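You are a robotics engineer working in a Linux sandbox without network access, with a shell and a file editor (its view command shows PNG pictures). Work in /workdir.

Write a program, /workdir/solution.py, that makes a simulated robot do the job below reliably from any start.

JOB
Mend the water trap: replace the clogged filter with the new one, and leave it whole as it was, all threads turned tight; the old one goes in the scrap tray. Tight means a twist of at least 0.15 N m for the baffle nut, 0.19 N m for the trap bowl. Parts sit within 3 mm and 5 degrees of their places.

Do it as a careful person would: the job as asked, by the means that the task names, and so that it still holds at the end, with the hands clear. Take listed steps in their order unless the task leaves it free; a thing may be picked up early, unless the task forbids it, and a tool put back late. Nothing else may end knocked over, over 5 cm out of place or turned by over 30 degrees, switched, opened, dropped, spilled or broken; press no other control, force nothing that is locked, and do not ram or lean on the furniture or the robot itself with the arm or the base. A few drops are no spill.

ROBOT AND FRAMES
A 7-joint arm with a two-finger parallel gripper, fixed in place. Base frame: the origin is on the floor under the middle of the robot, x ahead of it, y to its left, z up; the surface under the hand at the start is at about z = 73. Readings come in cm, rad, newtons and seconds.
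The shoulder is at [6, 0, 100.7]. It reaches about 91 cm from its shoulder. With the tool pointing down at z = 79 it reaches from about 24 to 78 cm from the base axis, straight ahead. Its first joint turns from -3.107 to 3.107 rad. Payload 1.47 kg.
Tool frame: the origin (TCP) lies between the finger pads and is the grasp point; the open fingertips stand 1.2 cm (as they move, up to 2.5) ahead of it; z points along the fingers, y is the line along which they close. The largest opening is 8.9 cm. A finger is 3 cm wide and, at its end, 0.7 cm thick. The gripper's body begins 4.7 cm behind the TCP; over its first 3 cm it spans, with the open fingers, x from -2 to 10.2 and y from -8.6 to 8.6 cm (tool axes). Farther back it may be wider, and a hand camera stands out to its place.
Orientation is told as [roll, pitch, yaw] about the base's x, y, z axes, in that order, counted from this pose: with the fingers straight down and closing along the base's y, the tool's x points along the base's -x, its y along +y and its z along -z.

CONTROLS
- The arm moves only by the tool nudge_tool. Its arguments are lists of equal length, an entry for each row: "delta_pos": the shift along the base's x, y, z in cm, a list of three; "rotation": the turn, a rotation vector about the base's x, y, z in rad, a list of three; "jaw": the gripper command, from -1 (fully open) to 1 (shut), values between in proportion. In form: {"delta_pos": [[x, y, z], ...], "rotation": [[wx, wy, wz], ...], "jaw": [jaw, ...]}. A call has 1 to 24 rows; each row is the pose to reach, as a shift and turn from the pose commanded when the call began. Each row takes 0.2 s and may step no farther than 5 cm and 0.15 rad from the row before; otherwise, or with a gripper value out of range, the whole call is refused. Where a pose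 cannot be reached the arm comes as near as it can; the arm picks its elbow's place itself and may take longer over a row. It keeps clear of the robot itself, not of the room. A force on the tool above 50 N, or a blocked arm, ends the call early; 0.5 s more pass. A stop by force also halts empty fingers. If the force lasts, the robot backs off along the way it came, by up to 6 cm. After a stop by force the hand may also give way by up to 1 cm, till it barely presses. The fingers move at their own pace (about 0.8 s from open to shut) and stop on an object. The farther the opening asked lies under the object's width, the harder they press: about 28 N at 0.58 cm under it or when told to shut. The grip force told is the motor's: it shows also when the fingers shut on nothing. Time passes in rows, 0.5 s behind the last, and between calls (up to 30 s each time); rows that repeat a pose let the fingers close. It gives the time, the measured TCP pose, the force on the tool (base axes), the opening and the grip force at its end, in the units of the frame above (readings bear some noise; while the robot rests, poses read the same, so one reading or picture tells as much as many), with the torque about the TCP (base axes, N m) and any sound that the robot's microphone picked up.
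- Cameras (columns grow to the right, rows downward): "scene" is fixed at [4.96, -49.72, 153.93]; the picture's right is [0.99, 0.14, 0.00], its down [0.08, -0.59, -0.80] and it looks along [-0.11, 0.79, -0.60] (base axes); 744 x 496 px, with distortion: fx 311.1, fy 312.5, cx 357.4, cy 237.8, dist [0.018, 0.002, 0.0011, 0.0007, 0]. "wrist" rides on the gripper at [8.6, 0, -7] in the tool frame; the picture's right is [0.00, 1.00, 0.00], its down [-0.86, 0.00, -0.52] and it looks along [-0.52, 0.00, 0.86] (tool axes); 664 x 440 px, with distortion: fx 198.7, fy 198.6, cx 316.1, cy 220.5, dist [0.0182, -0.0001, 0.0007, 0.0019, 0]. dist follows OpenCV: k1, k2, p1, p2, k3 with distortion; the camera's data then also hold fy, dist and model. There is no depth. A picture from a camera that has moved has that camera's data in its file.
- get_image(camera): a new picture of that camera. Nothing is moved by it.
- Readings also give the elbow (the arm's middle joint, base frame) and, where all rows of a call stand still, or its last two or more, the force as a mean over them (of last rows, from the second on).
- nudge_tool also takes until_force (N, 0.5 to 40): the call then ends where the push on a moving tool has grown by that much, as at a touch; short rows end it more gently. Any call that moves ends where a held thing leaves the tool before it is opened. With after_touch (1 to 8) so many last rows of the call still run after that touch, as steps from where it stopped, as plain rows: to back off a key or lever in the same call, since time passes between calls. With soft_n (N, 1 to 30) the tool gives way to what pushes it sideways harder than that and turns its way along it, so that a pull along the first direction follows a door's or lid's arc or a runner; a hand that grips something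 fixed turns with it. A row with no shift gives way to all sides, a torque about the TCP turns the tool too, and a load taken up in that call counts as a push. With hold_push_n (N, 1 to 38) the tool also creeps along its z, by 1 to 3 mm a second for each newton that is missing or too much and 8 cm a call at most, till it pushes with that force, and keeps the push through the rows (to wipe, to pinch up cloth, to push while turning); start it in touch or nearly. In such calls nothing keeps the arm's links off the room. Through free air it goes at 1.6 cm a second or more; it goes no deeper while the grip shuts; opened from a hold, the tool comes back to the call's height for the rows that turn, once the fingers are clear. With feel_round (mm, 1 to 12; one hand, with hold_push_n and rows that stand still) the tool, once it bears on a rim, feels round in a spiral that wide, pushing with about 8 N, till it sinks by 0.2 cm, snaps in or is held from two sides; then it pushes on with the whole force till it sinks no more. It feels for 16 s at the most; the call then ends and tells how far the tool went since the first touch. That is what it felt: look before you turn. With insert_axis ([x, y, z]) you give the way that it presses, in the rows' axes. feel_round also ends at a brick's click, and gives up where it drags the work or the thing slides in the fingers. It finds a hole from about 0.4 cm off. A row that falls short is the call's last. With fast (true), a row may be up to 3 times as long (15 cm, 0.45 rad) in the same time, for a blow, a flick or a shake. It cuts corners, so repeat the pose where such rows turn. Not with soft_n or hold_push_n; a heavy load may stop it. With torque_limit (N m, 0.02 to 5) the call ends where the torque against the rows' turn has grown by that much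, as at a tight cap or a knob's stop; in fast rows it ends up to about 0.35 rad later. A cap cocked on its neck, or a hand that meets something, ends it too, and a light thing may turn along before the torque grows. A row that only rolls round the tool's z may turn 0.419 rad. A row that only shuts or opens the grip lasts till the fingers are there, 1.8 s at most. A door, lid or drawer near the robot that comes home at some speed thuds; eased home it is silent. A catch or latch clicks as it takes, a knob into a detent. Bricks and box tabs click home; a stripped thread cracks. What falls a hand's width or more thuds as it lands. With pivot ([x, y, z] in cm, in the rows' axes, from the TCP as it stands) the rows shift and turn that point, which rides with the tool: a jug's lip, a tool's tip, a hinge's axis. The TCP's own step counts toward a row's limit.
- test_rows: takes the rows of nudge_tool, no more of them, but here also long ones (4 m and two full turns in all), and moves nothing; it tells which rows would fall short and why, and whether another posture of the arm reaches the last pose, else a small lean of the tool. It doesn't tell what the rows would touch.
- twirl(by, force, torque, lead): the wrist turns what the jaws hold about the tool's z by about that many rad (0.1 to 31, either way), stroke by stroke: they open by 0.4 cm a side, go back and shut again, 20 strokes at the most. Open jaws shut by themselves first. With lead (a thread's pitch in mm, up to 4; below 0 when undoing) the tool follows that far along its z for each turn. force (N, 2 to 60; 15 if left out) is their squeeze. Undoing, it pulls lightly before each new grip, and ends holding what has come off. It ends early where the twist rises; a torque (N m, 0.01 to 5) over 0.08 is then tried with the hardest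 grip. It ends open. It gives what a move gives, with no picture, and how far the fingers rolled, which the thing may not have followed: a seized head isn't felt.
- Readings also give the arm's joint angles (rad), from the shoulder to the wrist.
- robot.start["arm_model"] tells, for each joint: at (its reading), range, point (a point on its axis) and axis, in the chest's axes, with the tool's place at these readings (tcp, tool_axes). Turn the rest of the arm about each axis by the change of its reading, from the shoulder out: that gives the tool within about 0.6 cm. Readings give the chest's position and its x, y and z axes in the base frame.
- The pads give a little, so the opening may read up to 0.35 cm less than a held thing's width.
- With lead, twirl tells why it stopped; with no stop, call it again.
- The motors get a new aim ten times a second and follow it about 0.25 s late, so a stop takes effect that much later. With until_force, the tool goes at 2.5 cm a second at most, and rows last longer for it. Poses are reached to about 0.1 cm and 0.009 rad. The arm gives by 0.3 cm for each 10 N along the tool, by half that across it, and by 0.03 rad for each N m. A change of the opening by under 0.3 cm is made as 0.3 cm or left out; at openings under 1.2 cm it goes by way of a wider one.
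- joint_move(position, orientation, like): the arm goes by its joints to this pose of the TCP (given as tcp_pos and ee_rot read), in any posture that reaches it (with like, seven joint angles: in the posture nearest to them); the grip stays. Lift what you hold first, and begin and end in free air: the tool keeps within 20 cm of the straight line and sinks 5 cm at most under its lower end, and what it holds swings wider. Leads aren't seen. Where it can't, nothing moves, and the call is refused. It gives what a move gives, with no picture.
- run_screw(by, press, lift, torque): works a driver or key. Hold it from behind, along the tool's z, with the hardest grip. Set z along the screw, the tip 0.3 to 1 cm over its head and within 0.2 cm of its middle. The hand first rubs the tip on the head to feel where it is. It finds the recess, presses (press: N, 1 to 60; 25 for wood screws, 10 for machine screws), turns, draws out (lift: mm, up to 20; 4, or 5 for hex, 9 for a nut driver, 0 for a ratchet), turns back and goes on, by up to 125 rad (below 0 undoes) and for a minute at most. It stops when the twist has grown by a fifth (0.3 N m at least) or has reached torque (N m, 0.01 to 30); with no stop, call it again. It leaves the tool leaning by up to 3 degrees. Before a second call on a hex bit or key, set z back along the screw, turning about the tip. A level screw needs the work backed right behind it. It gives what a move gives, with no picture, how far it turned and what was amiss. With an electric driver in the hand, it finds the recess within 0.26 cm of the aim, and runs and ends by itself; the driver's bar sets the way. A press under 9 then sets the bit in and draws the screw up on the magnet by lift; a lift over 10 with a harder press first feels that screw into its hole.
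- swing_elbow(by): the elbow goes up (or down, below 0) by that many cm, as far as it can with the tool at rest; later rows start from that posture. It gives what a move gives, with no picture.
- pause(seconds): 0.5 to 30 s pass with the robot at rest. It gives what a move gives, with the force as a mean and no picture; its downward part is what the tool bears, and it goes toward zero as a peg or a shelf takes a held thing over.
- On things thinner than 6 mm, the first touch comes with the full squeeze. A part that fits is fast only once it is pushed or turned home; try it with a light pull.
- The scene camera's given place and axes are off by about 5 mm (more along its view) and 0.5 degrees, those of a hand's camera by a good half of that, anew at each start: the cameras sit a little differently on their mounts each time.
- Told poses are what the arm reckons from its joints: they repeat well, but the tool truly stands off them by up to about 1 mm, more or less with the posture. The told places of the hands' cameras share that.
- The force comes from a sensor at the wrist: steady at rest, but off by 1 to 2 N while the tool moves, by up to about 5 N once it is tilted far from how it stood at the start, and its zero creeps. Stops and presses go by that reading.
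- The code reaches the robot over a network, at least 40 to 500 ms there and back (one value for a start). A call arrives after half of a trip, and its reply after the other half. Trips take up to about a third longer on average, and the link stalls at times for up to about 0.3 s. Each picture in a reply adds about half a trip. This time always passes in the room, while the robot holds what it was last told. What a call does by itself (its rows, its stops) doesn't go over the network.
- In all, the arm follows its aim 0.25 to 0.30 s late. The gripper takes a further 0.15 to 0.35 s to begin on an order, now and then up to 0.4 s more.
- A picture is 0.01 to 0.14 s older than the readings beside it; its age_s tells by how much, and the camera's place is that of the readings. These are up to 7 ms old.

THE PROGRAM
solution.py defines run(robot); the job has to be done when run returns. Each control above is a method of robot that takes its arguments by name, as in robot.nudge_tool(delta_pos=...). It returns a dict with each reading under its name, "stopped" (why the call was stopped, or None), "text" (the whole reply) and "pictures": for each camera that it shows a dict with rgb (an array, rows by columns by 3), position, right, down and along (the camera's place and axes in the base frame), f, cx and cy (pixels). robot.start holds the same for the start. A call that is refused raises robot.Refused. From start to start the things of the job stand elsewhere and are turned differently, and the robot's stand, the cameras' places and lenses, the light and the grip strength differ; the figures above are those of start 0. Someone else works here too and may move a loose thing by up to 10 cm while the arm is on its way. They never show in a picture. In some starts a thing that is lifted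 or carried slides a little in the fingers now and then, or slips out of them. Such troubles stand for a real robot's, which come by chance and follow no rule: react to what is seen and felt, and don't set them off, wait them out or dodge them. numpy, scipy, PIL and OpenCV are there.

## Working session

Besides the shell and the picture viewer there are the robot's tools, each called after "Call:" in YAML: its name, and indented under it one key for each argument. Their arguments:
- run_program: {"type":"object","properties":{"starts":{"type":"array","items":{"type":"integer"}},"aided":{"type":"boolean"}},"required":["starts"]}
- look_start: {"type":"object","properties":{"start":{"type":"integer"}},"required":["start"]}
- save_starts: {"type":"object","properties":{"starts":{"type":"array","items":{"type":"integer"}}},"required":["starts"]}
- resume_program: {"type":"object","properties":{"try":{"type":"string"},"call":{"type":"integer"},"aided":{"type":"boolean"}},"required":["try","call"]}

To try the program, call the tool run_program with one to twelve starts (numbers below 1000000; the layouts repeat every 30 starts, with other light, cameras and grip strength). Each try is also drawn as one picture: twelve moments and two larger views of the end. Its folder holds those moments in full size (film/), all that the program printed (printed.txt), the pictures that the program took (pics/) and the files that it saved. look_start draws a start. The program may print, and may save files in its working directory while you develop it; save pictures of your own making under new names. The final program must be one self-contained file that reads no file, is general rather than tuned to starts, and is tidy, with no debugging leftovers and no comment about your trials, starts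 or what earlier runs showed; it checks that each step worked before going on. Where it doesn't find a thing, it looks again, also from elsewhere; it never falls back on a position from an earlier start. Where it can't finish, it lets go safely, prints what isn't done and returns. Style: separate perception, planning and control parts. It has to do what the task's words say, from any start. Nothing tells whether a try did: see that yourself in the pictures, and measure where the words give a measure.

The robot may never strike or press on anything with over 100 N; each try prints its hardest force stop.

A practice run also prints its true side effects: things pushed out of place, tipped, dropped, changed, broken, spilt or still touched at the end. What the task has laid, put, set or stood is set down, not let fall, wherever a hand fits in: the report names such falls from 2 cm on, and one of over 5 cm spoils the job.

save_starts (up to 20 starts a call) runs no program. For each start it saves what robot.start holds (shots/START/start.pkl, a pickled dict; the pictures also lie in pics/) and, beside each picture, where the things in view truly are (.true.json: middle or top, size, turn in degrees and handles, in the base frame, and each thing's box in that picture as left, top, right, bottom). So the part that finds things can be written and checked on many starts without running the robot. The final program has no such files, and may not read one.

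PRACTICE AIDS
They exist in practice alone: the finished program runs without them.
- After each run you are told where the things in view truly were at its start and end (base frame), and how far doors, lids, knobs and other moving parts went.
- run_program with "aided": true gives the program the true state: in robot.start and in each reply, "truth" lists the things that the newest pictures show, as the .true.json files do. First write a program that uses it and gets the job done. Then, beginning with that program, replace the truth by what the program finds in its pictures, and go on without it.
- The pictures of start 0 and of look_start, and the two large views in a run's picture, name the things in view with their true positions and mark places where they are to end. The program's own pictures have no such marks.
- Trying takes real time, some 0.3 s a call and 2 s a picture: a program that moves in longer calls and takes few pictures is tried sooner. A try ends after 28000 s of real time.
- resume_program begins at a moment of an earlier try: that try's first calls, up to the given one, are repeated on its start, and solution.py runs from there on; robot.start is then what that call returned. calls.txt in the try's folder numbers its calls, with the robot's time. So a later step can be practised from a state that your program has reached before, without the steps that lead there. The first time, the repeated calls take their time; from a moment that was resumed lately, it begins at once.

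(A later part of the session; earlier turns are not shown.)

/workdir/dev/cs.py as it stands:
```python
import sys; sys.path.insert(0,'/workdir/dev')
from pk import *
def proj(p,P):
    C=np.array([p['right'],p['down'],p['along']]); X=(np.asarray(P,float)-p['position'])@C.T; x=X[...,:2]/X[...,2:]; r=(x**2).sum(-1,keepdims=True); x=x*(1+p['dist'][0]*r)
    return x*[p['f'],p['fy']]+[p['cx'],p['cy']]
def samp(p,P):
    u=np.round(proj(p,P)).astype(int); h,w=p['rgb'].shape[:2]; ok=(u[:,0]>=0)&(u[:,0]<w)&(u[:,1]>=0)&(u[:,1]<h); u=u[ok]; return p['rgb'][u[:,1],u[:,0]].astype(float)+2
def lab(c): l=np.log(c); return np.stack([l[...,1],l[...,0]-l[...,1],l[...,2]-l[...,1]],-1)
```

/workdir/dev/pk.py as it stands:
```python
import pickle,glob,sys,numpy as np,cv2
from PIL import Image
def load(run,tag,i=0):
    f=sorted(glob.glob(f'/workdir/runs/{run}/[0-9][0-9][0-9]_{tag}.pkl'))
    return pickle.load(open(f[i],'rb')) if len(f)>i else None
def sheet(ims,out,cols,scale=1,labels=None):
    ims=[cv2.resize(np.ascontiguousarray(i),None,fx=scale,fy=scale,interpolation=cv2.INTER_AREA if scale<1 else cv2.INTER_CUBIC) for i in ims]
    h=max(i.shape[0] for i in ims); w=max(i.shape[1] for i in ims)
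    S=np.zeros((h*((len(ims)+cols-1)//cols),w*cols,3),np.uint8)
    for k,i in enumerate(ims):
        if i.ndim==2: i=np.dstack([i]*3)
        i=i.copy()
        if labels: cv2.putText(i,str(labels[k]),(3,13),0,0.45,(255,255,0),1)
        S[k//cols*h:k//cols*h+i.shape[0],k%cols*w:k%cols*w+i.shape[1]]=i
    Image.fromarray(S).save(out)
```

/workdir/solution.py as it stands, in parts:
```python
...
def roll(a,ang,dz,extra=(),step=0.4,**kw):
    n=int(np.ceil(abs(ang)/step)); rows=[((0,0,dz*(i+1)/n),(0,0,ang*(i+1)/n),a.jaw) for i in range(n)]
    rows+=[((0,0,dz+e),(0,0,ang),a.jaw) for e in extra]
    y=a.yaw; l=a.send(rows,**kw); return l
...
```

```bash
cd /workdir; python3 - <<'E'
import sys; sys.path.insert(0,'/workdir/dev')
from cs import *
print({tuple(np.round(pickle.load(open(f'shots/{s}/start.pkl','rb'))['chest position'],0)) for s in range(30)})
d=pickle.load(open('shots/3/start.pkl','rb')); print(d.keys()); print([(j['point'],j['range']) for j in d['arm_model']['joints']][:2] if 'joints' in d['arm_model'] else d['arm_model'])
def tr(d,n): return np.array([t for t in d['truth'] if t['name']==n and 'centre' in t][0]['centre'])
# rectify on the vertical plane through the axis that faces the camera
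ims=[]
for run,tag,n,i in [('013_start1','trap bowl_find','trap bowl',0),('013_start1','trap bowl_near','trap bowl',0),('013_start1','trap bowl_between','trap bowl',0),('013_start1','trap bowl_lifted','trap bowl',1),('013_start1','baffle nut_between','baffle nut',0),('013_start1','new filter_between','new filter',0),('013_start1','bowl guard_near','bowl guard',0),('013_start1','rim','bowl guard',0)]:
    d=load(run,tag,i); p=d['pic']; c=tr(d,n); u=proj(p,c).astype(int); k=4 if n in('trap bowl','bowl guard') else 8; r=400//k//2
    if 'between' in tag and k==4 or 'lifted' in tag: k=2.5; r=80; u[1]+=25
    im=cv2.resize(p['rgb'][u[1]-r:u[1]+r,u[0]-r:u[0]+r],None,fx=k,fy=k,interpolation=cv2.INTER_CUBIC)
    im=(255*(im/255.)**0.7).astype(np.uint8)
    ims.append(im)
sheet(ims,'dev/v.png',4)
E
```

```text
{(np.float64(-0.0), np.float64(0.0), np.float64(101.0))}
dict_keys(['stopped', 'text', 'clock', 'tcp_pos', 'ee_rot', 'ft_force', 'moment', 'opening', 'gripper_force', 'joint angles', 'elbow', 'chest position', 'chest axes', 'pictures', 'arm_model'])
{'at': [0.97721, 0.08412, 0.00262, 1.52577, -0.00017, 1.53205, -2.16211], 'range': [[-3.05433, 3.05433], [-2.02458, 2.05949], [-3.05433, 3.05433], [-0.05236, 3.15905], [-3.05433, 3.05433], [-1.65806, 3.10669], [-3.05433, 3.05433]], 'point': [[6.0, 0.0, 0.0], [6.0, 0.0, 0.0], [7.38, 2.04, 29.2], [10.29, 6.39, 28.75], [29.53, 35.06, 35.16], [29.53, 35.06, 35.16], [33.76, 41.37, 25.46]], 'axis': [[0.0, 0.0, 1.0], [-0.829, 0.5593, 0.0], [0.047, 0.0697, 0.9965], [-0.8305, 0.557, 0.0002], [0.5566, 0.8299, -0.0391], [-0.8305, 0.557, 0.0001], [-0.0003, -0.0003, -1.0]], 'slides': [False, False, False, False, False, False, False], 'tcp': [33.75, 41.37, 10.48], 'tool_axes': [[-1.0, -0.0005, 0.0003], [-0.0005, 1.0, -0.0003], [-0.0003, -0.0003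, -1.0]]}
```

View /workdir/dev/v.png

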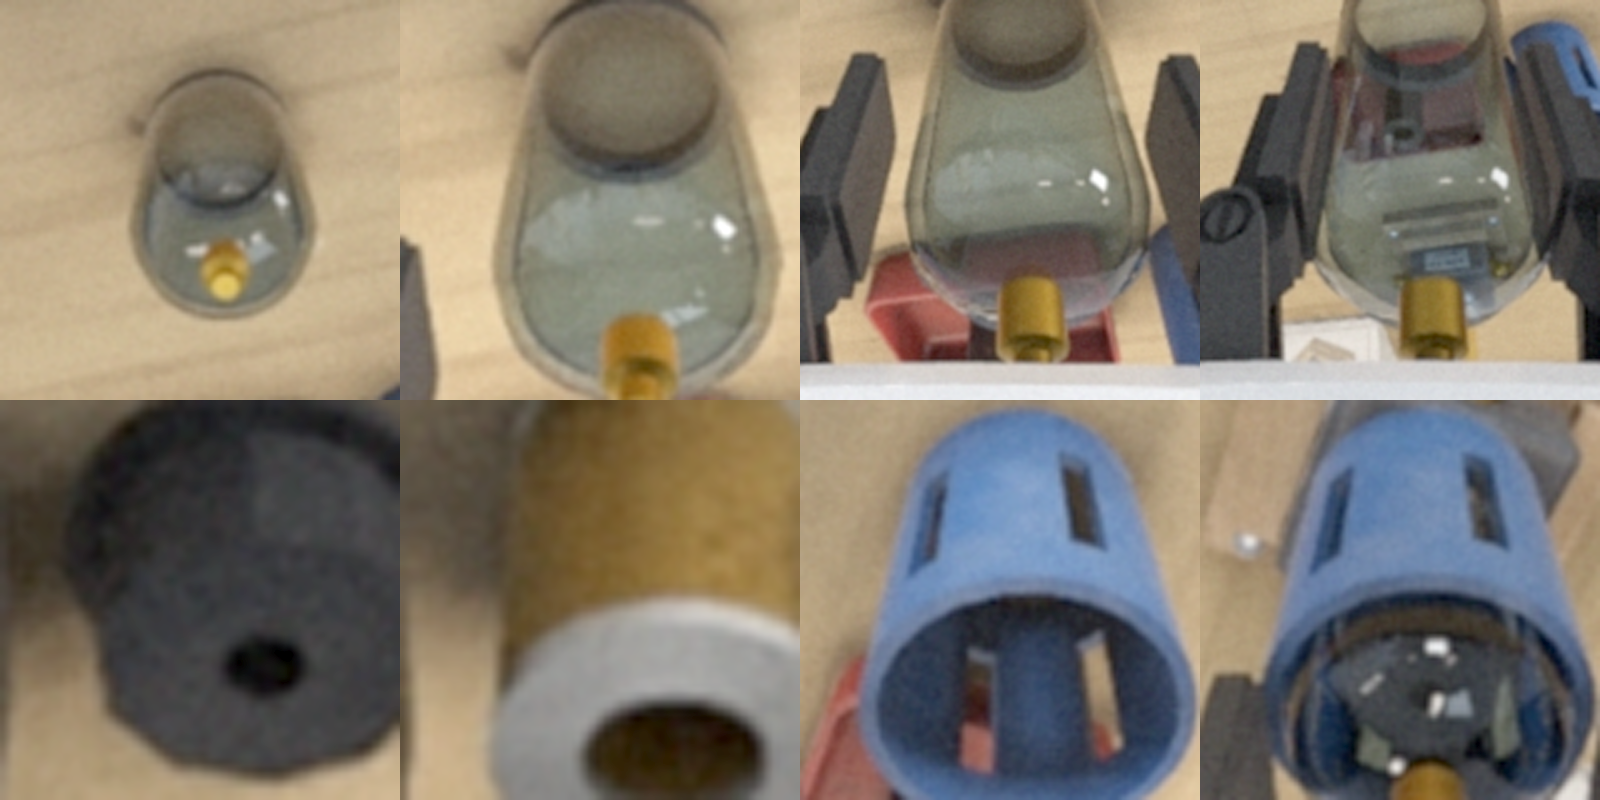

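```bash
mkdir -p /workdir/src; cd /workdir; cat > src/a_head.py <<'E'
"""Mend the water trap: take it apart, swap the filter, and put it together again.

Lengths are in cm, angles in rad, forces in N and twists in N m, all in the base frame.
The file has four parts: what is known of the things, perception, planning and control.
"""
from dataclasses import dataclass, field, replace

import cv2
import numpy as np
from scipy.ndimage import distance_transform_edt
from scipy.optimize import least_squares
from scipy.spatial import cKDTree
from scipy.spatial.transform import Rotation

# ======================================================================================
# The things of the job
# ======================================================================================

TABLE = 73.0
UP = np.array([0.0, 0.0, 1.0])


@dataclass(frozen=True)
class Part:
    """A round part. Heights count from its foot, along its axis."""
    name: str
    profile: tuple   # (radius, height) of the circles that span its body
    rings: tuple     # (radius, height, side) of further edges; side 0 shows from both ends
    colours: tuple
    height: float
    seat: float      # height of its foot over the table when it is fitted
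    grasp: float     # height of the TCP over its foot when it is held
    width: float     # what the jaws close on
    pitch: float = 0.0
    turns: float = 0.0
    twist: float = 0.0   # the twist to turn it to, with a margin over what counts as tight

    @property
    def radius(self):
        return max(r for r, _ in self.profile)


GUARD = Part("bowl guard", ((2.8, 0.0), (2.8, 7.2)),
             ((2.8, 7.2, 1), (2.45, 7.2, 1), (2.8, 0.0, -1), (2.45, 0.0, -1)),
             ("blue",), height=7.2, seat=4.4, grasp=6.0, width=5.6)
BOWL = Part("trap bowl", ((2.4, 0.0), (2.4, 6.2), (2.1, 7.0), (1.4, 7.6), (0.5, 7.9)),
            ((2.1, 0.0, 0), (0.5, 9.0, 1)),
            ("glass",), height=9.6, seat=5.0, grasp=5.6, width=4.8,
            pitch=0.2, turns=3.0, twist=0.28)
NUT = Part("baffle nut", ((1.6, 0.0), (1.6, 0.25), (1.25, 1.5)), ((0.28, 1.5, 1),),
           ("black",), height=1.5, seat=9.6, grasp=2.85, width=2.4,
           pitch=0.1, turns=5.0, twist=0.25)
NEW_FILTER = Part("new filter", ((1.3, 0.0), (1.3, 3.4)),
                  ((1.3, 3.4, 1), (0.6, 3.4, 1), (1.3, 0.0, -1), (0.6, 0.0, -1)),
                  ("white", "brass"), height=3.4, seat=6.2, grasp=3.9, width=2.6)
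OLD_FILTER = replace(NEW_FILTER, name="clogged filter", colours=("black", "grime"))

TRAY_SIZE = (10.0, 8.0, 2.2)
TRAY_FLOOR = 0.4
LEAFLET_SIZE = (42.0, 13.5, 26.5)   # width, how far its top leans back, height


@dataclass
class Pose:
    """Where a round part is: its middle and the way from its foot to its top."""
    centre: np.ndarray
    axis: np.ndarray = field(default_factory=UP.copy)
    score: float = 0.0


def unit(vector):
    return vector / np.linalg.norm(vector, axis=-1, keepdims=True)


def heading(angle):
    return np.array([np.cos(angle), np.sin(angle), 0.0])


def circles(part, pose, spec, count):
    """Points on the part's circles (radius, height, ...), as an array [circle, point, xyz]."""
    first = unit(np.cross(pose.axis, [1.0, 0.0, 0.0] if abs(pose.axis[2]) > 0.7 else UP))
    angles = np.linspace(0, 2 * np.pi, count, endpoint=False)[:, None]
    round_ = np.cos(angles) * first + np.sin(angles) * np.cross(pose.axis, first)
    return np.array([pose.centre + (h - part.height / 2) * pose.axis + r * round_
                     for r, h, *_ in spec]).reshape(-1, count, 3)


def standing(part, xy, foot=TABLE):
    return Pose(np.array([xy[0], xy[1], foot + part.height / 2]))

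E
cat > src/b_percep.py <<'E'

# ======================================================================================
# Perception
# ======================================================================================

# Middle and spread of each colour, as log(green), log(red/green) and log(blue/green), all
# less the table's own values, which takes out the light and the camera's colour cast.
COLOURS = {
    "wood": ((-0.1, 0.0, 0.0), (0.4, 0.045, 0.06)),
    "red": ((-0.6, 0.45, 0.15), (0.6, 0.17, 0.12)),
    "blue": ((-0.6, -0.35, 0.62), (0.6, 0.14, 0.16)),
    "white": ((0.15, -0.13, 0.25), (0.2, 0.05, 0.07)),
    "brass": ((-0.6, 0.15, -0.6), (0.55, 0.13, 0.3)),
    "black": ((-1.2, -0.11, 0.28), (0.55, 0.06, 0.07)),
    "glass": ((-0.6, -0.1, 0.12), (0.25, 0.05, 0.06)),
    "grime": ((-1.2, 0.02, 0.05), (0.3, 0.08, 0.13)),
}
CELL = 0.5
GRID = np.stack(np.meshgrid(np.arange(18, 106, CELL), np.arange(-50, 75, CELL), indexing="ij"), -1)


def grid_at(z):
    return np.dstack([GRID, np.full(GRID.shape[:2], z)])


def cell_of(xy):
    index = np.round((np.asarray(xy)[:2] - GRID[0, 0]) / CELL).astype(int)
    return tuple(np.clip(index, 0, np.array(GRID.shape[:2]) - 1))


def mean_seen(values, least=0.35):
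    """Mean over the last axis of what is in view; 0 where too little is."""
    seen = np.isfinite(values).sum(-1)
    return np.nansum(values, -1) / np.maximum(seen, least * values.shape[-1])


class View:
    """A picture with its camera. What is out of view or behind the hand reads as NaN."""

    def __init__(self, picture, mount=None, hand=()):
        self.picture = picture
        self.mount = np.zeros(6) if mount is None else mount
        self.told_axes = np.array([picture[key] for key in ("right", "down", "along")], float)
        rgb = cv2.GaussianBlur(picture["rgb"].astype(np.float32), (0, 0), 0.8) + 2
        hidden = np.zeros(rgb.shape[:2], np.uint8)
        for piece in hand:
            cv2.fillConvexPoly(hidden, cv2.convexHull(self.project(piece).astype(np.int32)), 1)
        rgb[hidden > 0] = np.nan

        log = np.log(rgb)
        tone = np.dstack([log[..., 1], log[..., 0] - log[..., 1], log[..., 2] - log[..., 1]])
        table = self.read(tone, self.project(grid_at(TABLE)[16:100:2, 60:200:2])).reshape(-1, 3)
        table = table[np.isfinite(table[:, 0])]
        table = table[table[:, 2] <= np.percentile(table[:, 2], 70)]
        tone -= np.median(table, 0)
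        fits = {name: np.exp(-0.5 * (((tone - np.float32(mid)) / np.float32(spread)) ** 2).sum(-1))
                for name, (mid, spread) in COLOURS.items()}
        total = sum(fits.values()) + 1e-3
        self.colours = {name: fit / total for name, fit in fits.items()}

        light = cv2.blur(rgb.mean(-1), (3, 3))[..., None] + 25
        du, dv = (cv2.Sobel(rgb, -1, *d, scale=1 / 8) / light for d in ((1, 0), (0, 1)))
        self.edges = np.dstack([(du * du).mean(-1), (du * dv).mean(-1), (dv * dv).mean(-1)])

    @property
    def origin(self):
        return np.array(self.picture["position"]) + self.mount[:3] @ self.told_axes

    def project(self, points):
        axes = Rotation.from_rotvec(self.mount[3:]).as_matrix() @ self.told_axes
        local = (points - self.origin) @ axes.T
        depth = np.maximum(local[..., 2], 0.25 * np.linalg.norm(local, axis=-1))
        x, y = local[..., 0] / depth, local[..., 1] / depth
        k1, k2, p1, p2, _ = self.picture.get("dist", (0,) * 5)
        r2 = x * x + y * y
        radial = 1 + k1 * r2 + k2 * r2 * r2
        u = x * radial + 2 * p1 * x * y + p2 * (r2 + 2 * x * x)
        v = y * radial + 2 * p2 * x * y + p1 * (r2 + 2 * y * y)
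        f = self.picture["f"]
        return np.stack([self.picture["cx"] + f * u,
                         self.picture["cy"] + self.picture.get("fy", f) * v], -1)

    @staticmethod
    def read(image, pixels):
        return cv2.remap(image, pixels.astype(np.float32), None, cv2.INTER_LINEAR,
                         borderValue=(np.nan,) * 4)

    def colour(self, names):
        return sum(self.colours[name] for name in names)

    def from_above(self, names, z):
        """How much of these colours lies over each cell of the table, at height z."""
        return self.read(self.colour(names), self.project(grid_at(z)))


def outline(view, part, pose, count=60):
    """The part's edges as this view sees them: points, and the normals of their pictures.

    The first `count` points are the silhouette, with the normals pointing outward.
    """
    cloud = circles(part, pose, part.profile, 48).reshape(-1, 3)
    pixels = view.project(cloud).astype(np.float32)
    hull = cv2.convexHull(pixels, returnPoints=False)[:, 0]
    hull = np.append(hull, hull[0])
    run = np.append(0, np.cumsum(np.linalg.norm(np.diff(pixels[hull], axis=0), axis=1)))
    stops = np.linspace(0, run[-1], count, endpoint=False)
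    loops = [np.stack([np.interp(stops, run, cloud[hull, k]) for k in range(3)], -1)]
    eye = (view.origin - pose.centre) @ pose.axis + part.height / 2
    for radius, height, side in part.rings:
        if side * (eye - height) >= 0:
            points = max(8, int(0.5 * count * radius / part.radius))
            loops.append(circles(part, pose, [(radius, height)], points)[0])
    along = np.vstack([view.project(np.roll(loop, -1, 0)) - view.project(np.roll(loop, 1, 0))
                       for loop in loops])
    return np.vstack(loops), unit(along[:, ::-1] * [1, -1]), count


def match(view, part, pose, shifts, sharp=False):
    """How well the picture shows the part at each of these shifts from the pose."""
    points, normals, count = outline(view, part, pose)
    pixels = view.project(points + shifts[:, None])
    nu, nv = normals.T
    uu, uv, vv = np.moveaxis(view.read(view.edges, pixels), -1, 0)
    across = np.sqrt(np.abs(uu * nu * nu + 2 * uv * nu * nv + vv * nv * nv))
    edge = mean_seen(np.sqrt(across / 0.1))
    if sharp:
        return edge
    per_cm = view.picture["f"] / np.linalg.norm(pose.centre - view.origin)
    step = normals[:count] * max(1.5, 0.4 * per_cm)
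    colour = view.colour(part.colours)
    inside = view.read(colour, pixels[:, :count] - step)
    outside = view.read(colour, pixels[:, :count] + step)
    return np.minimum(edge, 1.0) * mean_seen(inside * (1 - outside))


def fit(view, part, pose, reach=1.0, ways=np.eye(3)[:2]):
    """Shift the pose along the given ways, by up to about reach, to where it fits best."""
    ticks = np.linspace(-1, 1, 9)
    steps = np.stack(np.meshgrid(*[ticks] * len(ways)), -1).reshape(-1, len(ways)) @ ways
    grain = np.linalg.norm(pose.centre - view.origin) / view.picture["f"]
    while reach > 0.3 * grain:
        shifts = steps * reach
        best = np.argmax(match(view, part, pose, shifts, sharp=reach < 2.5 * grain))
        pose = Pose(pose.centre + shifts[best], pose.axis)
        reach /= 3
    pose.score = float(match(view, part, pose, np.zeros((1, 3)))[0])
    return pose


def calibrate(views, part, pose):
    """Fit the hand camera's mount, which the views share, and the place of a standing part.

    As the views are taken at several turns of the hand, the two can be told apart.
    """
    mount = views[0].mount
    doubt = np.array([0.3] * 3 + [0.006] * 3)
    lift = UP * part.height / 2
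    for reach in (1.0, 0.4, 0.2):
        fits = [fit(view, part, pose, reach) for view in views]
        seen = [view.project(found.centre + lift) for view, found in zip(views, fits)]

        def misses(x):
            mount[:] = x[2:]
            top = np.append(x[:2], pose.centre[2]) + lift
            return np.concatenate([(view.project(top) - pixel) / 0.3
                                   for view, pixel in zip(views, seen)] + [x[2:] / doubt])

        best = least_squares(misses, np.append(pose.centre[:2], mount), x_scale=[0.3, 0.3, *doubt],
                             loss="soft_l1", f_scale=2.0).x
        worst = 0.3 * np.abs(misses(best)[:-6]).max()
        pose = Pose(np.append(best[:2], pose.centre[2]), score=np.mean([f.score for f in fits]))
    return pose, worst

E
cat > dev/build.py <<'E'
import glob,sys
def text(files=None): return ''.join(open(f).read() for f in sorted(glob.glob('/workdir/src/*.py')))
if __name__=='__main__':
    t=text().rstrip('\n')+'\n'
    for f in sys.argv[1:]: t+=open(f).read()
    open('/workdir/solution.py','w').write(t)
E
cat > dev/off.py <<'E'
import sys; sys.path.insert(0,'/workdir/dev')
from pk import *
import build
exec(compile(build.text(),'sol','exec'))
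np.set_printoptions(precision=2,suppress=True,linewidth=200)
def tr(d,n):
    l=[t for t in d['truth'] if t['name']==n and 'centre' in t]
    return np.array(l[0]['centre']) if l else None
def handpieces(l):
    R=Rotation.from_euler('xyz',l['ee_rot']).as_matrix()@np.diag([-1,1,-1]); w=l['opening']/2
    tip=np.interp(2*w,[0,2.6,4.8,7,8.9],[2.38,2.47,2.28,1.83,1.22])+0.25
    P=[]
    for s in(-1,1):
        P.append([(x,s*y,z) for x in(-1.8,1.8) for y,z in[(w-0.25,tip),(w+1.2,tip),(w-0.25,tip-4),(w+2.4,tip-4)]])
        P.append([(x,s*y,z) for x in(-2.1,2.1) for y,z in[(w,tip-3.5),(w+2.6,tip-3.5),(min(w,1.5),-5),(w+5,-5)]])
    P.append([(x,y,z) for x in(-2.2,2.2) for y in(-7,7) for z in(-4.4,-5)]+[(3.5,y,-7) for y in(-7,7)])
    return [np.array(p)@R.T+l['tcp_pos'] for p in P]
def V(d,m=None): return View(d['pic'],m,handpieces(d['last'])) if d['pic']['rgb'].shape[0]==440 else View(d['pic'])
def overlay(v,part,pose,k=4,r=50):
    pts,n,c=outline(v,part,pose); u=v.project(pts); c0=v.project(pose.centre).astype(int)
    im=np.pad(v.picture['rgb'],((200,200),(200,200),(0,0)))[c0[1]+200-r:c0[1]+200+r,c0[0]+200-r:c0[0]+200+r]
    im=cv2.resize(im,None,fx=k,fy=k,interpolation=cv2.INTER_CUBIC)
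    for q in (u-c0+r+0.5)*k-0.5: cv2.circle(im,(int(round(q[0])),int(round(q[1]))),1,(0,255,0),-1)
    return im
PAL=dict(wood=(120,90,40),red=(255,0,0),blue=(0,60,255),white=(255,255,255),brass=(255,200,0),black=(150,0,200),glass=(0,200,120),grime=(255,120,160))
def classes(v): return np.nan_to_num(sum(v.colours[n][...,None]*np.array(PAL[n]) for n in v.colours),nan=60).astype(np.uint8)
E
python3 - <<'E'
exec(open('/workdir/dev/off.py').read())
import time
ims=[]
for r,tag,i in [(0,'survey',0),(2,'cal',1),(5,'trap bowl_find',0),(8,'baffle nut_find',0),(1,'surveyscene',0),(11,'new filter_lifted',0)]:
    d=load(f'013_start{r}',tag,i); t=time.time(); v=V(d); print(time.time()-t); ims.append(classes(v))
sheet(ims,'/workdir/dev/v.png',3,0.8)
E
```

```text
0.11290812492370605
0.10831165313720703
0.0979166030883789
0.09271645545959473
0.12009406089782715
0.08756637573242188
```

View /workdir/dev/v.png

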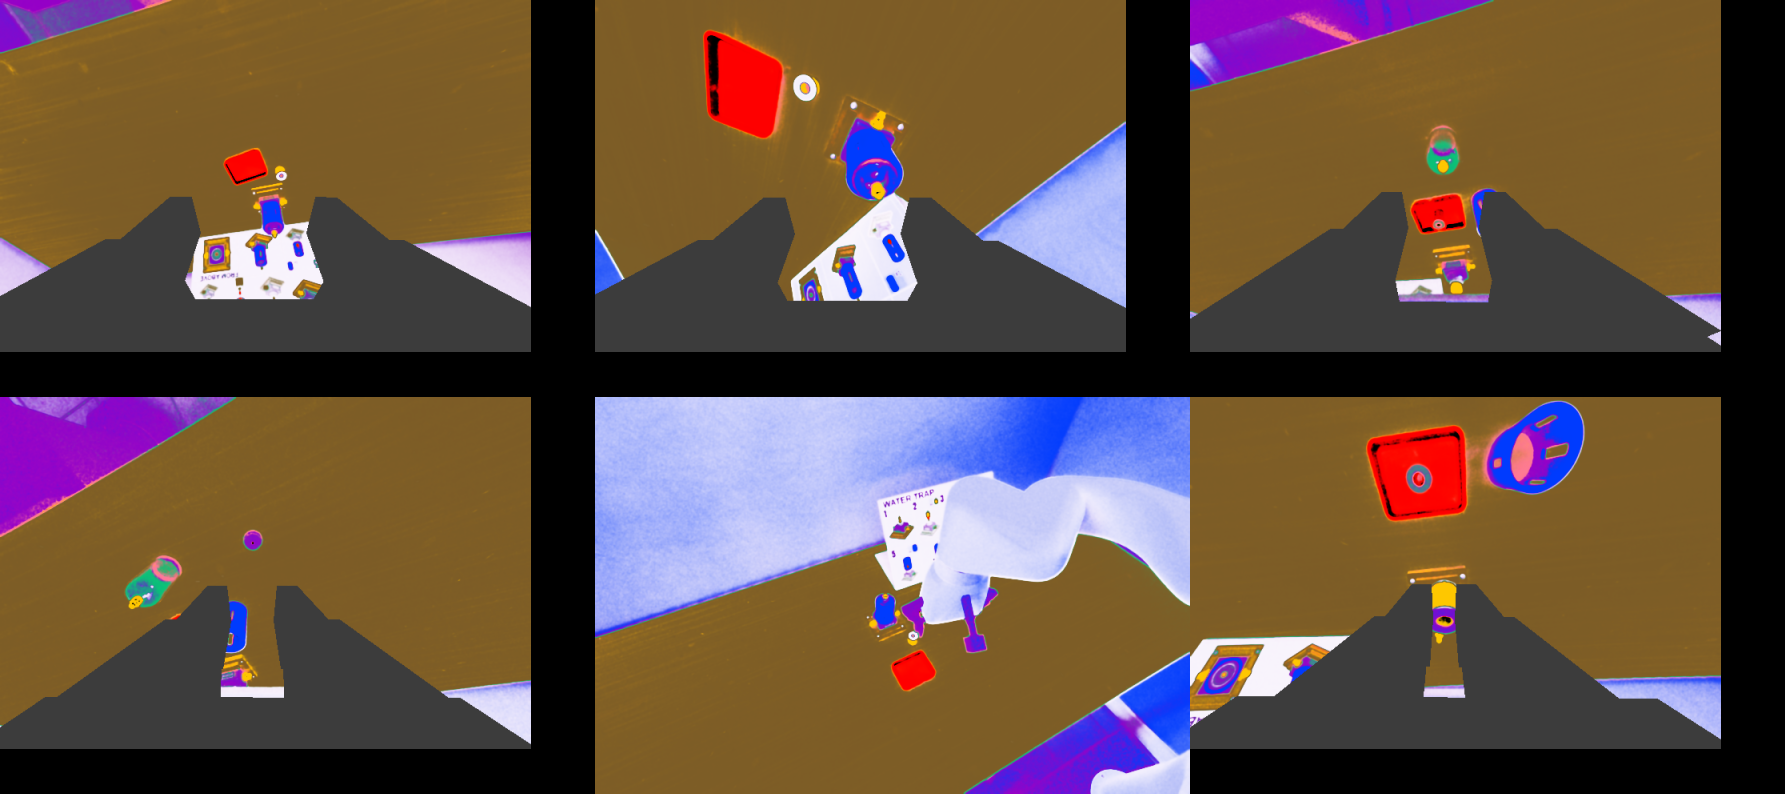

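```bash
cd /workdir; cat > dev/t1.py <<'E'
exec(open('/workdir/dev/off.py').read())
import time
rng=np.random.default_rng(0); ims=[]; M={}
for r in [0,1,2,4,5,8,9,10,11,18]:
    run=f'013_start{r}'; m=np.zeros(6)
    ds=[load(run,'cal',i) for i in range(3)]+[load(run,'rim')]
    vs=[V(d,m) for d in ds]; c=tr(ds[0],'bowl guard')
    t=time.time(); p,w=calibrate(vs,GUARD,standing(GUARD,c[:2]+rng.normal(0,.3,2),77.4)); t=time.time()-t
    M[r]=m; o=[]
    if r in(0,1): ims+=[overlay(v,GUARD,p,3,55) for v in vs[:3]]
    for part,tag in[(NEW_FILTER,'_find'),(NEW_FILTER,'_near'),(NUT,'_find'),(NUT,'_near'),(BOWL,'_find'),(BOWL,'_near'),(GUARD,'_find'),(GUARD,'_near')]:
        d=load(run,part.name+tag)
        if d is None: continue
        v=V(d,m); c2=tr(d,part.name); f=fit(v,part,standing(part,c2[:2]+rng.normal(0,.3,2)))
        o.append(f'{f.centre[0]-c2[0]:+.2f}{f.centre[1]-c2[1]:+.2f}/{f.score:.2f}')
        if r==1 or r==0 and tag=='_near': ims.append(overlay(v,part,f,*((3,55) if part.radius>2 else (6,27))))
    print(r,(p.centre-c)[:2],f'{w:.2f} {p.score:.2f}',m[:3],m[3:]*100,*o)
pickle.dump(M,open('/workdir/dev/M.pkl','wb'))
sheet(ims,'/workdir/dev/v.png',6)
E
python3 dev/t1.py
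```

```text
0 [-0.01 -0.14] 0.18 0.65 [-0.02 -0.06  0.14] [ 0.01  0.06 -0.03] +0.07-0.16/0.78 +0.13-0.10/0.41 +0.09-0.13/0.58 +0.09-0.09/0.70 +0.41-0.19/0.28 +0.49-0.07/0.30 -0.02-0.07/0.75 +0.04-0.20/0.96
1 [-0.05  0.13] 0.28 0.84 [-0.44  0.04 -0.44] [-0.19 -0.   -0.05] -0.08+0.11/0.84 -0.01+0.09/0.75 -0.12+0.08/0.76 -0.09+0.08/0.93 +0.21+0.06/0.40 +0.88-0.21/0.34 -0.08+0.05/1.00 -0.04-0.00/1.00
2 [ 0.05 -0.05] 0.09 0.83 [-0.08  0.07  0.45] [ 0.24  0.21 -0.04] +0.15-0.01/0.83 +0.08-0.02/0.79 +0.14-0.02/0.86 +0.10+0.01/0.93 +0.38-0.06/0.40 +1.06-0.10/0.33 +0.13-0.13/1.00 +0.09-0.13/0.99
4 [0.04 0.11] 0.24 0.81 [-0.05  0.19 -0.38] [-0.29  0.04  0.25] +0.02+0.03/0.82 +0.03+0.11/0.74
5 [-0.1   0.05] 0.14 0.78 [-0.    0.12 -0.22] [ 0.21 -0.23 -0.16] -0.04+0.05/0.80 -0.02+0.05/0.56 -0.14-0.08/0.57 -0.12-0.03/0.89 +0.23-0.07/0.38 +0.74-0.05/0.31 -0.17-0.04/1.00 -0.12-0.01/1.00
8 [-0.1  0. ] 0.23 0.83 [-0.    0.35 -0.08] [ 0.44 -0.17 -0.18] -0.05-0.04/0.72 -0.09+0.01/0.67 -0.02-0.06/0.81 -0.07-0.06/0.91 +0.23-0.01/0.44 +0.77-0.26/0.35 -0.07-0.05/1.00 -0.09-0.02/1.00
9 [0.02 0.03] 0.23 0.82 [ 0.17  0.08 -0.01] [-0.38  0.23  0.47]
10 [ 0.06 -0.  ] 0.09 0.83 [ 0.08 -0.1  -0.06] [-0.06 -0.08 -0.02] +0.05+0.07/0.82 +0.03+0.06/0.67 +0.01+0.03/0.75 +0.01+0.01/0.94 +0.37+0.03/0.42 +0.93-0.21/0.29 +0.04+0.01/1.00 +0.03-0.03/1.00
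11 [ 0.02 -0.08] 0.19 0.83 [-0.12  0.15 -0.61] [-0.27 -0.02  0.17] +0.06-0.16/0.75 +0.14-0.17/0.56 +0.02-0.15/0.78 +0.06-0.13/0.90 +0.34-0.16/0.42 +1.01-0.49/0.35 +0.03-0.14/1.00 +0.04-0.21/1.00
18 [0.04 0.05] 0.26 0.84 [-0.22 -0.06 -0.64] [ 0.06 -0.27 -0.26] +0.02+0.04/0.76 +0.04+0.02/0.61 +0.02+0.07/0.63 +0.07+0.05/0.94 +0.34+0.08/0.39 +0.86-0.19/0.31 +0.09-0.00/1.00 +0.06-0.07/1.00
```

View /workdir/dev/v.png

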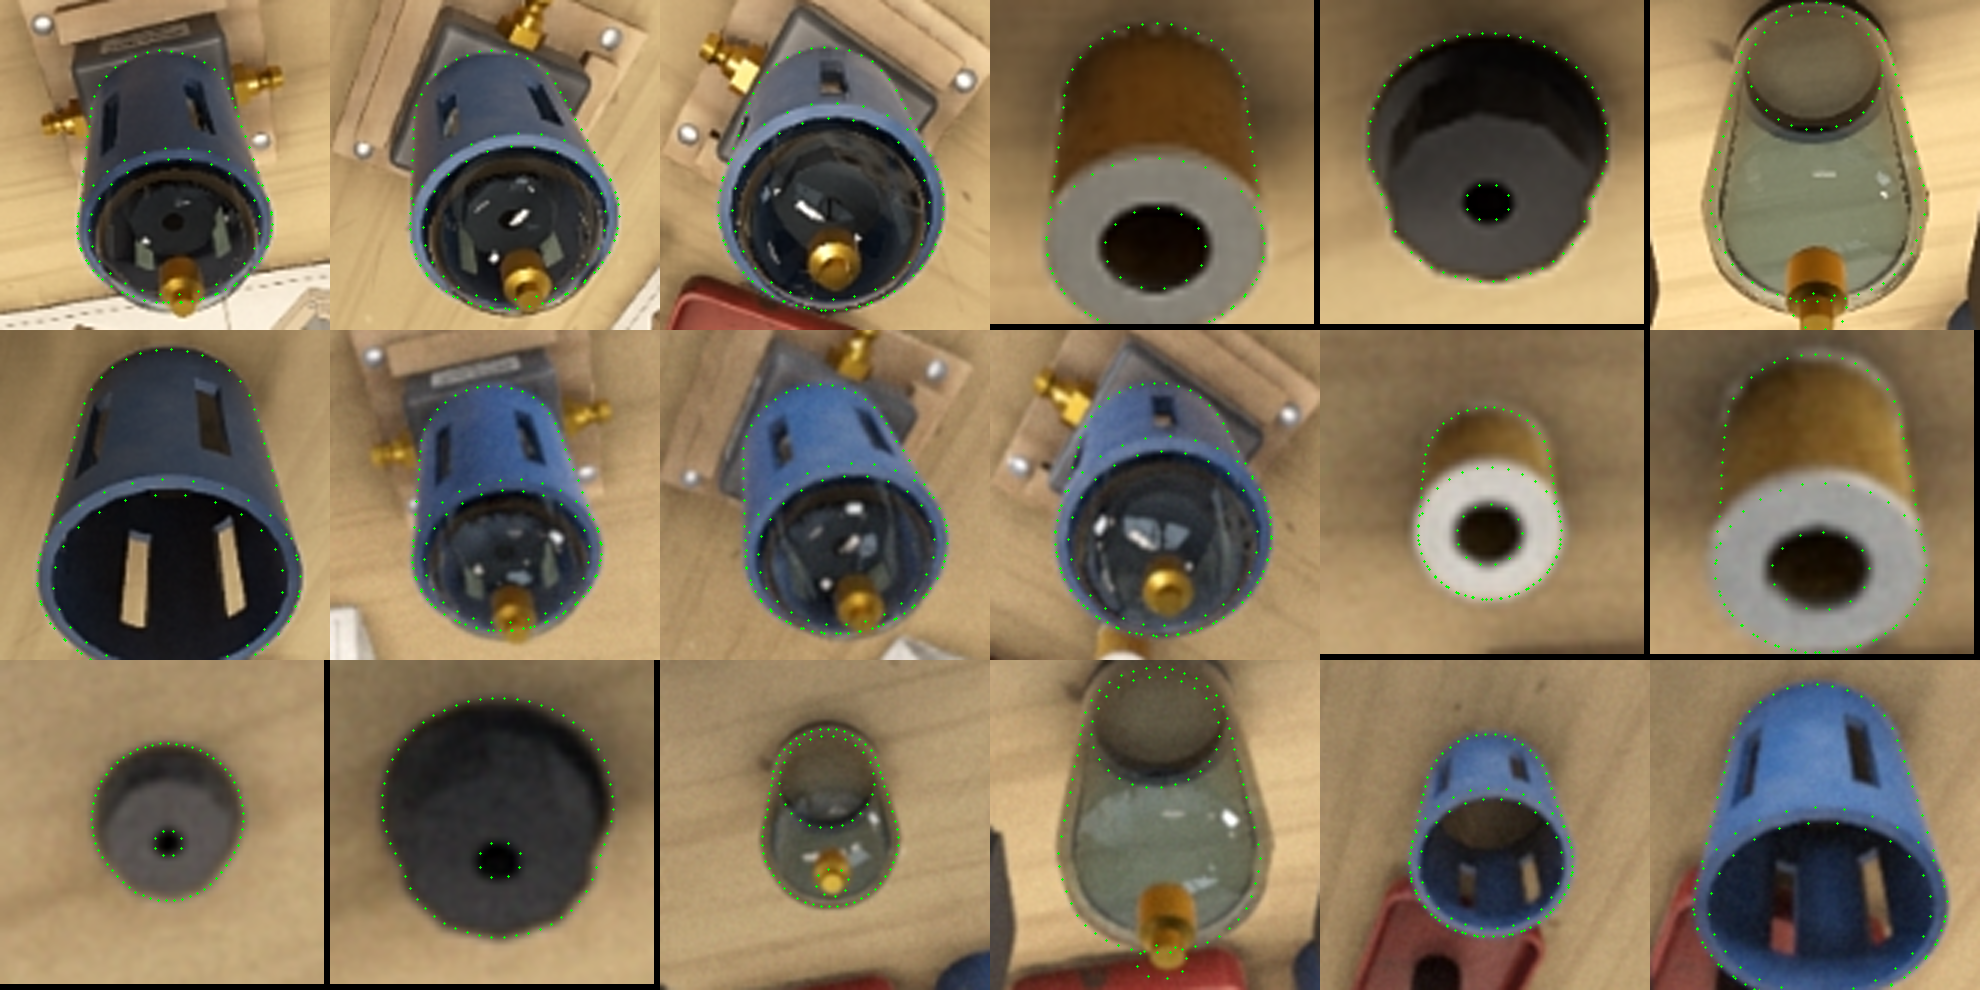

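```bash
cd /workdir; cat > dev/t2.py <<'E'
exec(open('/workdir/dev/off.py').read())
M=pickle.load(open('/workdir/dev/M.pkl','rb'))
def data(part,tags):
    D=[]
    for r in [0,1,2,5,8,10,11,18]:
        run=f'013_start{r}'; b=[]
        for p,t in[(NUT,'_near'),(GUARD,'_find'),(NUT,'_find')]:
            d=load(run,p.name+t); c=tr(d,p.name); b.append(fit(V(d,M[r]),p,standing(p,c[:2]),.4).centre[:2]-c[:2])
        for t in tags:
            d=load(run,part.name+t); v=V(d,M[r]); v.colours=None; D.append((v,tr(d,part.name)[:2]+np.mean(b,0)))
    return D
D=data(BOWL,['_find','_near','_between'])
rs=np.arange(0.1,3.0,0.025); hs=np.arange(-0.5,10.5,0.05); A=np.zeros((len(hs),len(rs))); a=np.linspace(0,6.283,32,endpoint=False)
for v,c in D:
    for i,h in enumerate(hs):
        P=np.stack([c[0]+rs[:,None]*np.cos(a),c[1]+rs[:,None]*np.sin(a),np.full((len(rs),32),73+h)],-1); u=v.project(P); t=np.roll(u,-1,1)-np.roll(u,1,1); n=unit(t[...,::-1]*[1,-1]); S=v.read(v.edges,u)
        A[i]+=mean_seen(np.sqrt(np.sqrt(np.abs(S[...,0]*n[...,0]**2+2*S[...,1]*n[...,0]*n[...,1]+S[...,2]*n[...,1]**2))/0.1))
A/=len(D)
from scipy.ndimage import maximum_filter
for i,j in zip(*np.where((A==maximum_filter(A,7))&(A>0.55))): print(round(rs[j],2),round(hs[i],2),round(A[i,j],2))
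from scipy.optimize import minimize
def mk(x): return replace(BOWL,profile=((x[0],0),(x[1],x[2]),(x[1]-0.12,x[3]),(x[4],x[5]),(x[6],x[7])),rings=())
f=lambda x:-np.mean([match(v,mk(x),standing(BOWL,c),np.zeros((1,3)),True)[0] for v,c in D])
for x0 in([2.4,2.4,6.6,7.2,1.9,7.9,1.0,8.4],[2.2,2.15,6.5,7.0,1.7,7.6,0.9,8.1]):
    o=minimize(f,x0,method='Powell',bounds=[(v-.35,v+.35) if i in(0,1,4,6) else (v-.7,v+.7) for i,v in enumerate(x0)],options=dict(maxfev=250,xtol=.03)); print(o.x,o.fun)
sheet([cv2.applyColorMap((np.clip((A[::-1]-.3)/.7,0,1)*255).astype(np.uint8),2)[...,::-1]],'/workdir/dev/v.png',1,3)
E
time python3 dev/t2.py
```

```text
2.27 -0.35 0.95
2.07 -0.05 0.9
2.45 0.1 0.93
2.25 0.45 0.98
2.6 0.55 0.86
2.4 0.85 0.88
1.42 0.95 0.6
2.75 1.6 0.66
2.37 2.65 0.6
0.57 3.0 0.7
0.1 3.3 0.75
2.42 3.3 0.6
2.42 3.6 0.6
0.1 3.95 0.67
2.4 4.4 0.63
0.35 4.85 0.56
0.1 5.4 0.59
2.42 5.8 0.69
1.85 6.0 0.55
1.65 6.25 0.56
2.37 6.9 0.77
2.07 7.15 0.74
2.12 7.65 0.79
0.8 7.75 0.57
0.47 8.25 0.85
1.75 8.3 0.71
1.45 8.75 0.64
0.18 8.85 0.87
0.5 9.1 0.91
1.1 9.3 0.65
0.3 9.6 0.75
0.1 9.9 0.58
[2.39 2.33 6.77 7.35 2.   7.81 0.82 8.57] -0.9722005204819855
[2.11 2.43 6.26 7.13 1.6  8.06 0.92 8.55] -0.9381603773097975
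real	0m11.180s
user	0m11.116s
sys	0m0.203s
```

```bash
cd /workdir; python3 - <<'E'
import re
a=open('src/a_head.py').read()
a=a.replace('''BOWL = Part("trap bowl", ((2.4, 0.0), (2.4, 6.2), (2.1, 7.0), (1.4, 7.6), (0.5, 7.9)),
            ((2.1, 0.0, 0), (0.5, 9.0, 1)),
            ("glass",),''','''BOWL = Part("trap bowl", ((2.4, 0.0), (2.4, 6.8), (2.1, 7.6), (1.4, 8.2)),
            ((2.2, 0.5, 0), (0.5, 8.25, 1), (0.5, 9.1, 1), (0.3, 9.6, 1)),
            ("glass", "grime"),''').replace('(2.45,','(2.5,')
a+='''
@dataclass
class Board:
    """Where a thing with straight edges stands: a point on the table and its turn."""
    xy: np.ndarray
    yaw: float
    score: float = 0.0

    def world(self, local):
        return Rotation.from_euler("z", self.yaw).apply(local) + [*self.xy, TABLE]

'''
open('src/a_head.py','w').write(a)
b=open('src/b_percep.py').read()
b+='''
def merged(views, names, z):
    """The views' mean of these colours over each cell; 0 where no view sees the cell."""
    return mean_seen(np.dstack([view.from_above(names, z) for view in views]), 1e-3)


def blobs(views, part, z, allowed, count):
    """The likeliest places for a patch of the part's colours and size at height z."""
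    share = merged(views, part.colours, z).astype(np.float32)
    size = part.radius / CELL
    peak = cv2.GaussianBlur(share, (0, 0), 0.6 * size) - cv2.GaussianBlur(share, (0, 0), 1.6 * size)
    top = (peak == cv2.dilate(peak, np.ones((7, 7)))) & (peak > 0.06) & allowed
    return GRID[top][np.argsort(-peak[top])[:count]]


def postures(part, xy, foot, fallen):
    """How the part may rest at a place: upright or, if it may have fallen, any way."""
    yield standing(part, xy, foot)
    if fallen:
        if part is NUT:
            yield Pose(standing(part, xy, foot).centre, -UP)
        for angle in np.arange(0, np.pi * (2 if part in (BOWL, NUT) else 1), np.pi / 12):
            yield Pose(np.array([*xy, foot + part.radius]), heading(angle))


def refine(view, part, pose, reach):
    """Fit the place of a resting part and, if it lies on its side, the way it points."""
    best = fit(view, part, pose, reach)
    if abs(pose.axis[2]) < 0.5:
        for step in (0.16, 0.08, 0.04):
            tries = [fit(view, part, Pose(best.centre, Rotation.from_euler("z", turn).apply(best.axis)), 0.3)
                     for turn in (-step, 0, step)]
            best = max(tries, key=lambda p: match(view, part, p, np.zeros((1, 3)), sharp=True)[0] + p.score)
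    return best


def identify(views, part, xy, foot=TABLE, fallen=False, reach=1.5):
    """The pose near xy that best explains all the views in which that place shows."""
    spot = np.array([[[*xy, foot + part.radius]]])
    views = [view for view in views if np.isfinite(view.read(view.edges, view.project(spot))).all()]
    if not views:
        return standing(part, xy, foot)
    nearest, *others = sorted(views, key=lambda view: np.linalg.norm(view.origin - spot))
    tries = sorted((fit(nearest, part, pose, reach) for pose in postures(part, xy, foot, fallen)),
                   key=lambda pose: -pose.score)
    tries = [refine(nearest, part, pose, 0.4) for pose in tries[:3]]
    for pose in tries:
        pose.score = np.mean([pose.score] + [fit(view, part, pose, 0.5).score for view in others])
    return max(tries, key=lambda pose: pose.score)


def search(views, part, allowed, foot=TABLE, fallen=False):
    """The part's best pose on the allowed cells, or None if nothing has its colours."""
    z = foot + (part.radius if fallen else 0.7 * part.height)
    found = [identify(views, part, xy, foot, fallen) for xy in blobs(views, part, z, allowed, 5)]
    return max(found, key=lambda pose: pose.score, default=None)


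def best_board(layer, weight, yaws, bonus=0.0):
    """Where, and at which turn, a pattern weight(along, across) fits a map of the table best."""
    ticks = np.arange(-26, 26.1, CELL)
    x, y = np.meshgrid(ticks, ticks, indexing="ij")
    boards = []
    for yaw in yaws:
        kernel = weight(x * np.cos(yaw) + y * np.sin(yaw), y * np.cos(yaw) - x * np.sin(yaw))
        reply = cv2.filter2D(layer, -1, kernel / kernel[kernel > 0].sum(), borderType=cv2.BORDER_CONSTANT)
        cell = np.unravel_index(np.argmax(reply + bonus), reply.shape)
        boards.append(((reply + bonus)[cell], Board(GRID[cell], yaw, reply[cell])))
    return max(boards, key=lambda pair: pair[0])[1]


def find_tray(views):
    """The red tray, with its long side along its x, or None."""
    def weight(x, y):
        out = np.maximum(np.abs(x) - TRAY_SIZE[0] / 2, np.abs(y) - TRAY_SIZE[1] / 2)
        return np.clip(-out / CELL, -1, 1) * (np.abs(out) < 1.8)

    tray = best_board(merged(views, ("red",), TABLE + 0.8 * TRAY_SIZE[2]), weight, np.arange(0, np.pi, 0.08))
    return tray if tray.score > 0.55 else None


def find_leaflet(views):
    """The middle of the leaflet's lower edge, with its x toward its back, or None."""
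    def weight(x, y):
        half = LEAFLET_SIZE[0] / 2
        beside = (np.abs(y) > half + 1) & (np.abs(y) < half + 4) & (x > 0)
        return np.clip(x / CELL, -1, 1) * (np.abs(x) < 2) * ((np.abs(y) < half) * 1.0 - beside)

    layer = merged(views, ("white",), TABLE) - merged(views, ("wood",), TABLE)
    leaflet = best_board(layer, weight, np.arange(-0.8, 0.81, 0.04), bonus=-0.025 * GRID[..., 0])
    return leaflet if leaflet.score > 0.6 else None


def bare_table(views):
    """For each cell, how far the table is seen to be bare all round it."""
    wood = np.nan_to_num(np.dstack([view.from_above(("wood",), TABLE) for view in views])).max(-1)
    bare = cv2.medianBlur((wood > 0.5).astype(np.uint8), 3)
    return CELL * distance_transform_edt(np.pad(bare, 1))[1:-1, 1:-1]

'''
open('src/b_percep.py','w').write(b)
E
python3 dev/t1.py | awk '{print $1,$(NF-3),$(NF-2)}'
cat > dev/t3.py <<'E'
exec(open('/workdir/dev/off.py').read())
import time
T=pickle.load(open('/workdir/dev/T.pkl','rb'))
ALL=(GRID[...,0]>30)&(GRID[...,0]<92)
for s in range(30):
    d=pickle.load(open(f'/workdir/shots/{s}/start.pkl','rb')); t=time.time()
    vs=[View(d['pictures']['wrist'],None,handpieces(d)),View(d['pictures']['scene'])]
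    g=search(vs,GUARD,ALL,77.4); c=np.array(T[s]['bowl guard']['centre'])
    f=search(vs,NEW_FILTER,ALL&(np.linalg.norm(GRID-c[:2],axis=-1)>5.5)); tray=find_tray(vs); l=find_leaflet(vs)
    print(s,(g.centre-c)[:2],f'{g.score:.2f}','F',f and ((f.centre-T[s]['new filter']['centre'])[:2],round(float(f.score),2)),'T',tray and (tray.xy,round(np.degrees(tray.yaw)),round(float(tray.score),2)),'L',l and (l.xy,round(np.degrees(l.yaw)-90),round(float(l.score),2)),round(time.time()-t,1))
E
python3 dev/t3.py | sed 's/array//g'
```

```text
0 +0.06-0.09/0.49 +0.08-0.03/0.46
1 -0.13+0.12/0.61 -0.05+0.12/0.59
2 +0.03+0.00/0.67 +0.00-0.01/0.60
4 0.07 0.29]
5 -0.08+0.12/0.42 -0.41+0.26/0.33
8 -0.12+0.08/0.67 -0.16+0.06/0.63
9 [-0.12 0.19
10 +0.01+0.06/0.64 -0.02+0.02/0.53
11 -0.03-0.06/0.65 +0.01-0.10/0.60
18 -0.09+0.16/0.55 -0.07+0.08/0.52
0 [ 0.29 -0.12] 0.25 F (([ 0.3 , -0.23]), 0.66) T (([56., 21.]), 96, 0.57) L None 0.6
1 [-0.54  1.29] 0.62 F (([ 18.6 , -43.72]), 0.35) T (([51., 26.]), 92, 0.63) L None 0.6
2 [ 1.04 -0.62] 0.64 F (([-0.22,  0.52]), 0.63) T (([46. , 24.5]), 92, 0.59) L (([ 74.5, -35.5]), -46, 1.6) 0.5
3 [-0.58 -0.71] 0.68 F (([-2.06, -3.18]), 0.46) T (([45. , 22.5]), 83, 0.63) L (([ 70.5, -10. ]), -95, 1.68) 0.5
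4 [-0.33 -0.46] 0.72 F (([-0.17, -0.62]), 0.64) T (([45., 21.]), 96, 0.64) L None 0.5
5 [-0.41 -0.28] 0.51 F (([-0.32, -0.24]), 0.64) T (([51., 25.]), 92, 0.74) L (([74.5, -2.5]), -97, 1.55) 0.5
6 [-0.04 -0.24] 0.67 F (([-0.17, -0.55]), 0.49) T None L None 0.5
7 [ 1.   -0.71] 0.63 F (([ 1.07, -0.82]), 0.81) T (([52.5, 23. ]), 138, 0.59) L None 0.5
8 [-0.71 -0.33] 0.67 F (([-0.59, -0.27]), 0.79) T (([45.5, 21. ]), 9, 0.74) L (([71.5, -8. ]), -79, 1.82) 0.6
9 [0.45 0.24] 0.55 F (([0.41, 0.07]), 0.78) T (([46.5, 29. ]), 92, 0.59) L (([73.5, 20.5]), -95, 1.55) 0.6
10 [0.38 0.21] 0.65 F (([20.9 ,  1.14]), 0.3) T (([44.5, 28.5]), 128, 0.73) L None 0.6
11 [ 0.   -0.12] 0.66 F (([ 0.04, -0.1 ]), 0.81) T (([46., 20.]), 92, 0.72) L (([ 72.5, -11. ]), -97, 1.56) 0.6
12 [-0.96  0.42] 0.60 F (([  3.25, -36.13]), 0.31) T (([50.5, 20.5]), 92, 0.81) L (([79.5,  5.5]), -95, 1.66) 0.5
13 [ 1.09 -0.09] 0.61 F (([ 1.09, -0.04]), 0.83) T None L None 0.5
14 [-0.75 -0.33] 0.51 F (([-0.9 , -0.34]), 0.85) T (([53. ,  4.5]), 50, 0.62) L None 0.5
15 [0.12 0.33] 0.51 F (([-0.03, -0.02]), 0.82) T (([45.5, 19.5]), 96, 0.58) L None 0.6
16 [-0.99 -5.23] 0.33 F (([ 15.95, -15.72]), 0.34) T None L (([18., 54.]), -90, 0.87) 0.6
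17 [-0.09 -0.17] 0.73 F (([-0.12, -0.12]), 0.79) T (([45. , 32.5]), 147, 0.64) L (([71.5,  9. ]), -97, 1.49) 0.6
18 [-0.5   0.46] 0.71 F (([-0.09,  0.32]), 0.78) T (([51. , 30.5]), 92, 0.71) L (([72.5, -1.5]), -76, 1.65) 0.6
19 [ 0.08 -0.67] 0.65 F (([ 1.65, -7.21]), 0.3) T (([54.5,  7.5]), 37, 0.65) L (([18., 51.]), -90, 0.86) 0.5
20 [1.66 0.36] 0.67 F (([-0.49, -0.53]), 0.49) T None L (([18., 54.]), -90, 0.8) 0.5
21 [ 0.12 -0.46] 0.41 F (([-0.2, -0.5]), 0.51) T (([45.5, 25.5]), 96, 0.55) L None 0.5
22 [-0.54  0.  ] 0.36 F (([-0.66, -0.2 ]), 0.43) T None L None 0.5
23 [0.62 0.33] 0.53 F (([0.39, 0.36]), 0.79) T (([50.5, 20.5]), 92, 0.62) L (([18., 54.]), -90, 0.65) 0.5
24 [1.28 1.11] 0.71 F (([0.02, 0.06]), 0.73) T (([49.5, 27.5]), 18, 0.57) L None 0.5
25 [-0.22 -0.17] 0.46 F (([4.11, 6.71]), 0.29) T None L (([18. , 52.5]), -90, 0.8) 0.5
26 [-0.18  0.23] 0.61 F (([-0.39,  0.02]), 0.78) T (([50.5, 28.5]), 92, 0.72) L (([70.5, -7.5]), -74, 1.71) 0.5
27 [-0.33 -0.75] 0.61 F (([ 0.08, -0.18]), 0.61) T (([46.5, 10.5]), 87, 0.73) L (([ 68.5, -17.5]), -81, 1.78) 0.5
28 [ 0.33 -0.42] 0.66 F (([ 0.15, -0.26]), 0.78) T None L (([72., -4.]), -79, 1.71) 0.5
29 [0.62 0.42] 0.67 F (([0.69, 0.56]), 0.69) T (([51.5, -4.5]), 92, 0.62) L (([ 18. , -29.5]), -90, 0.64) 0.5
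```

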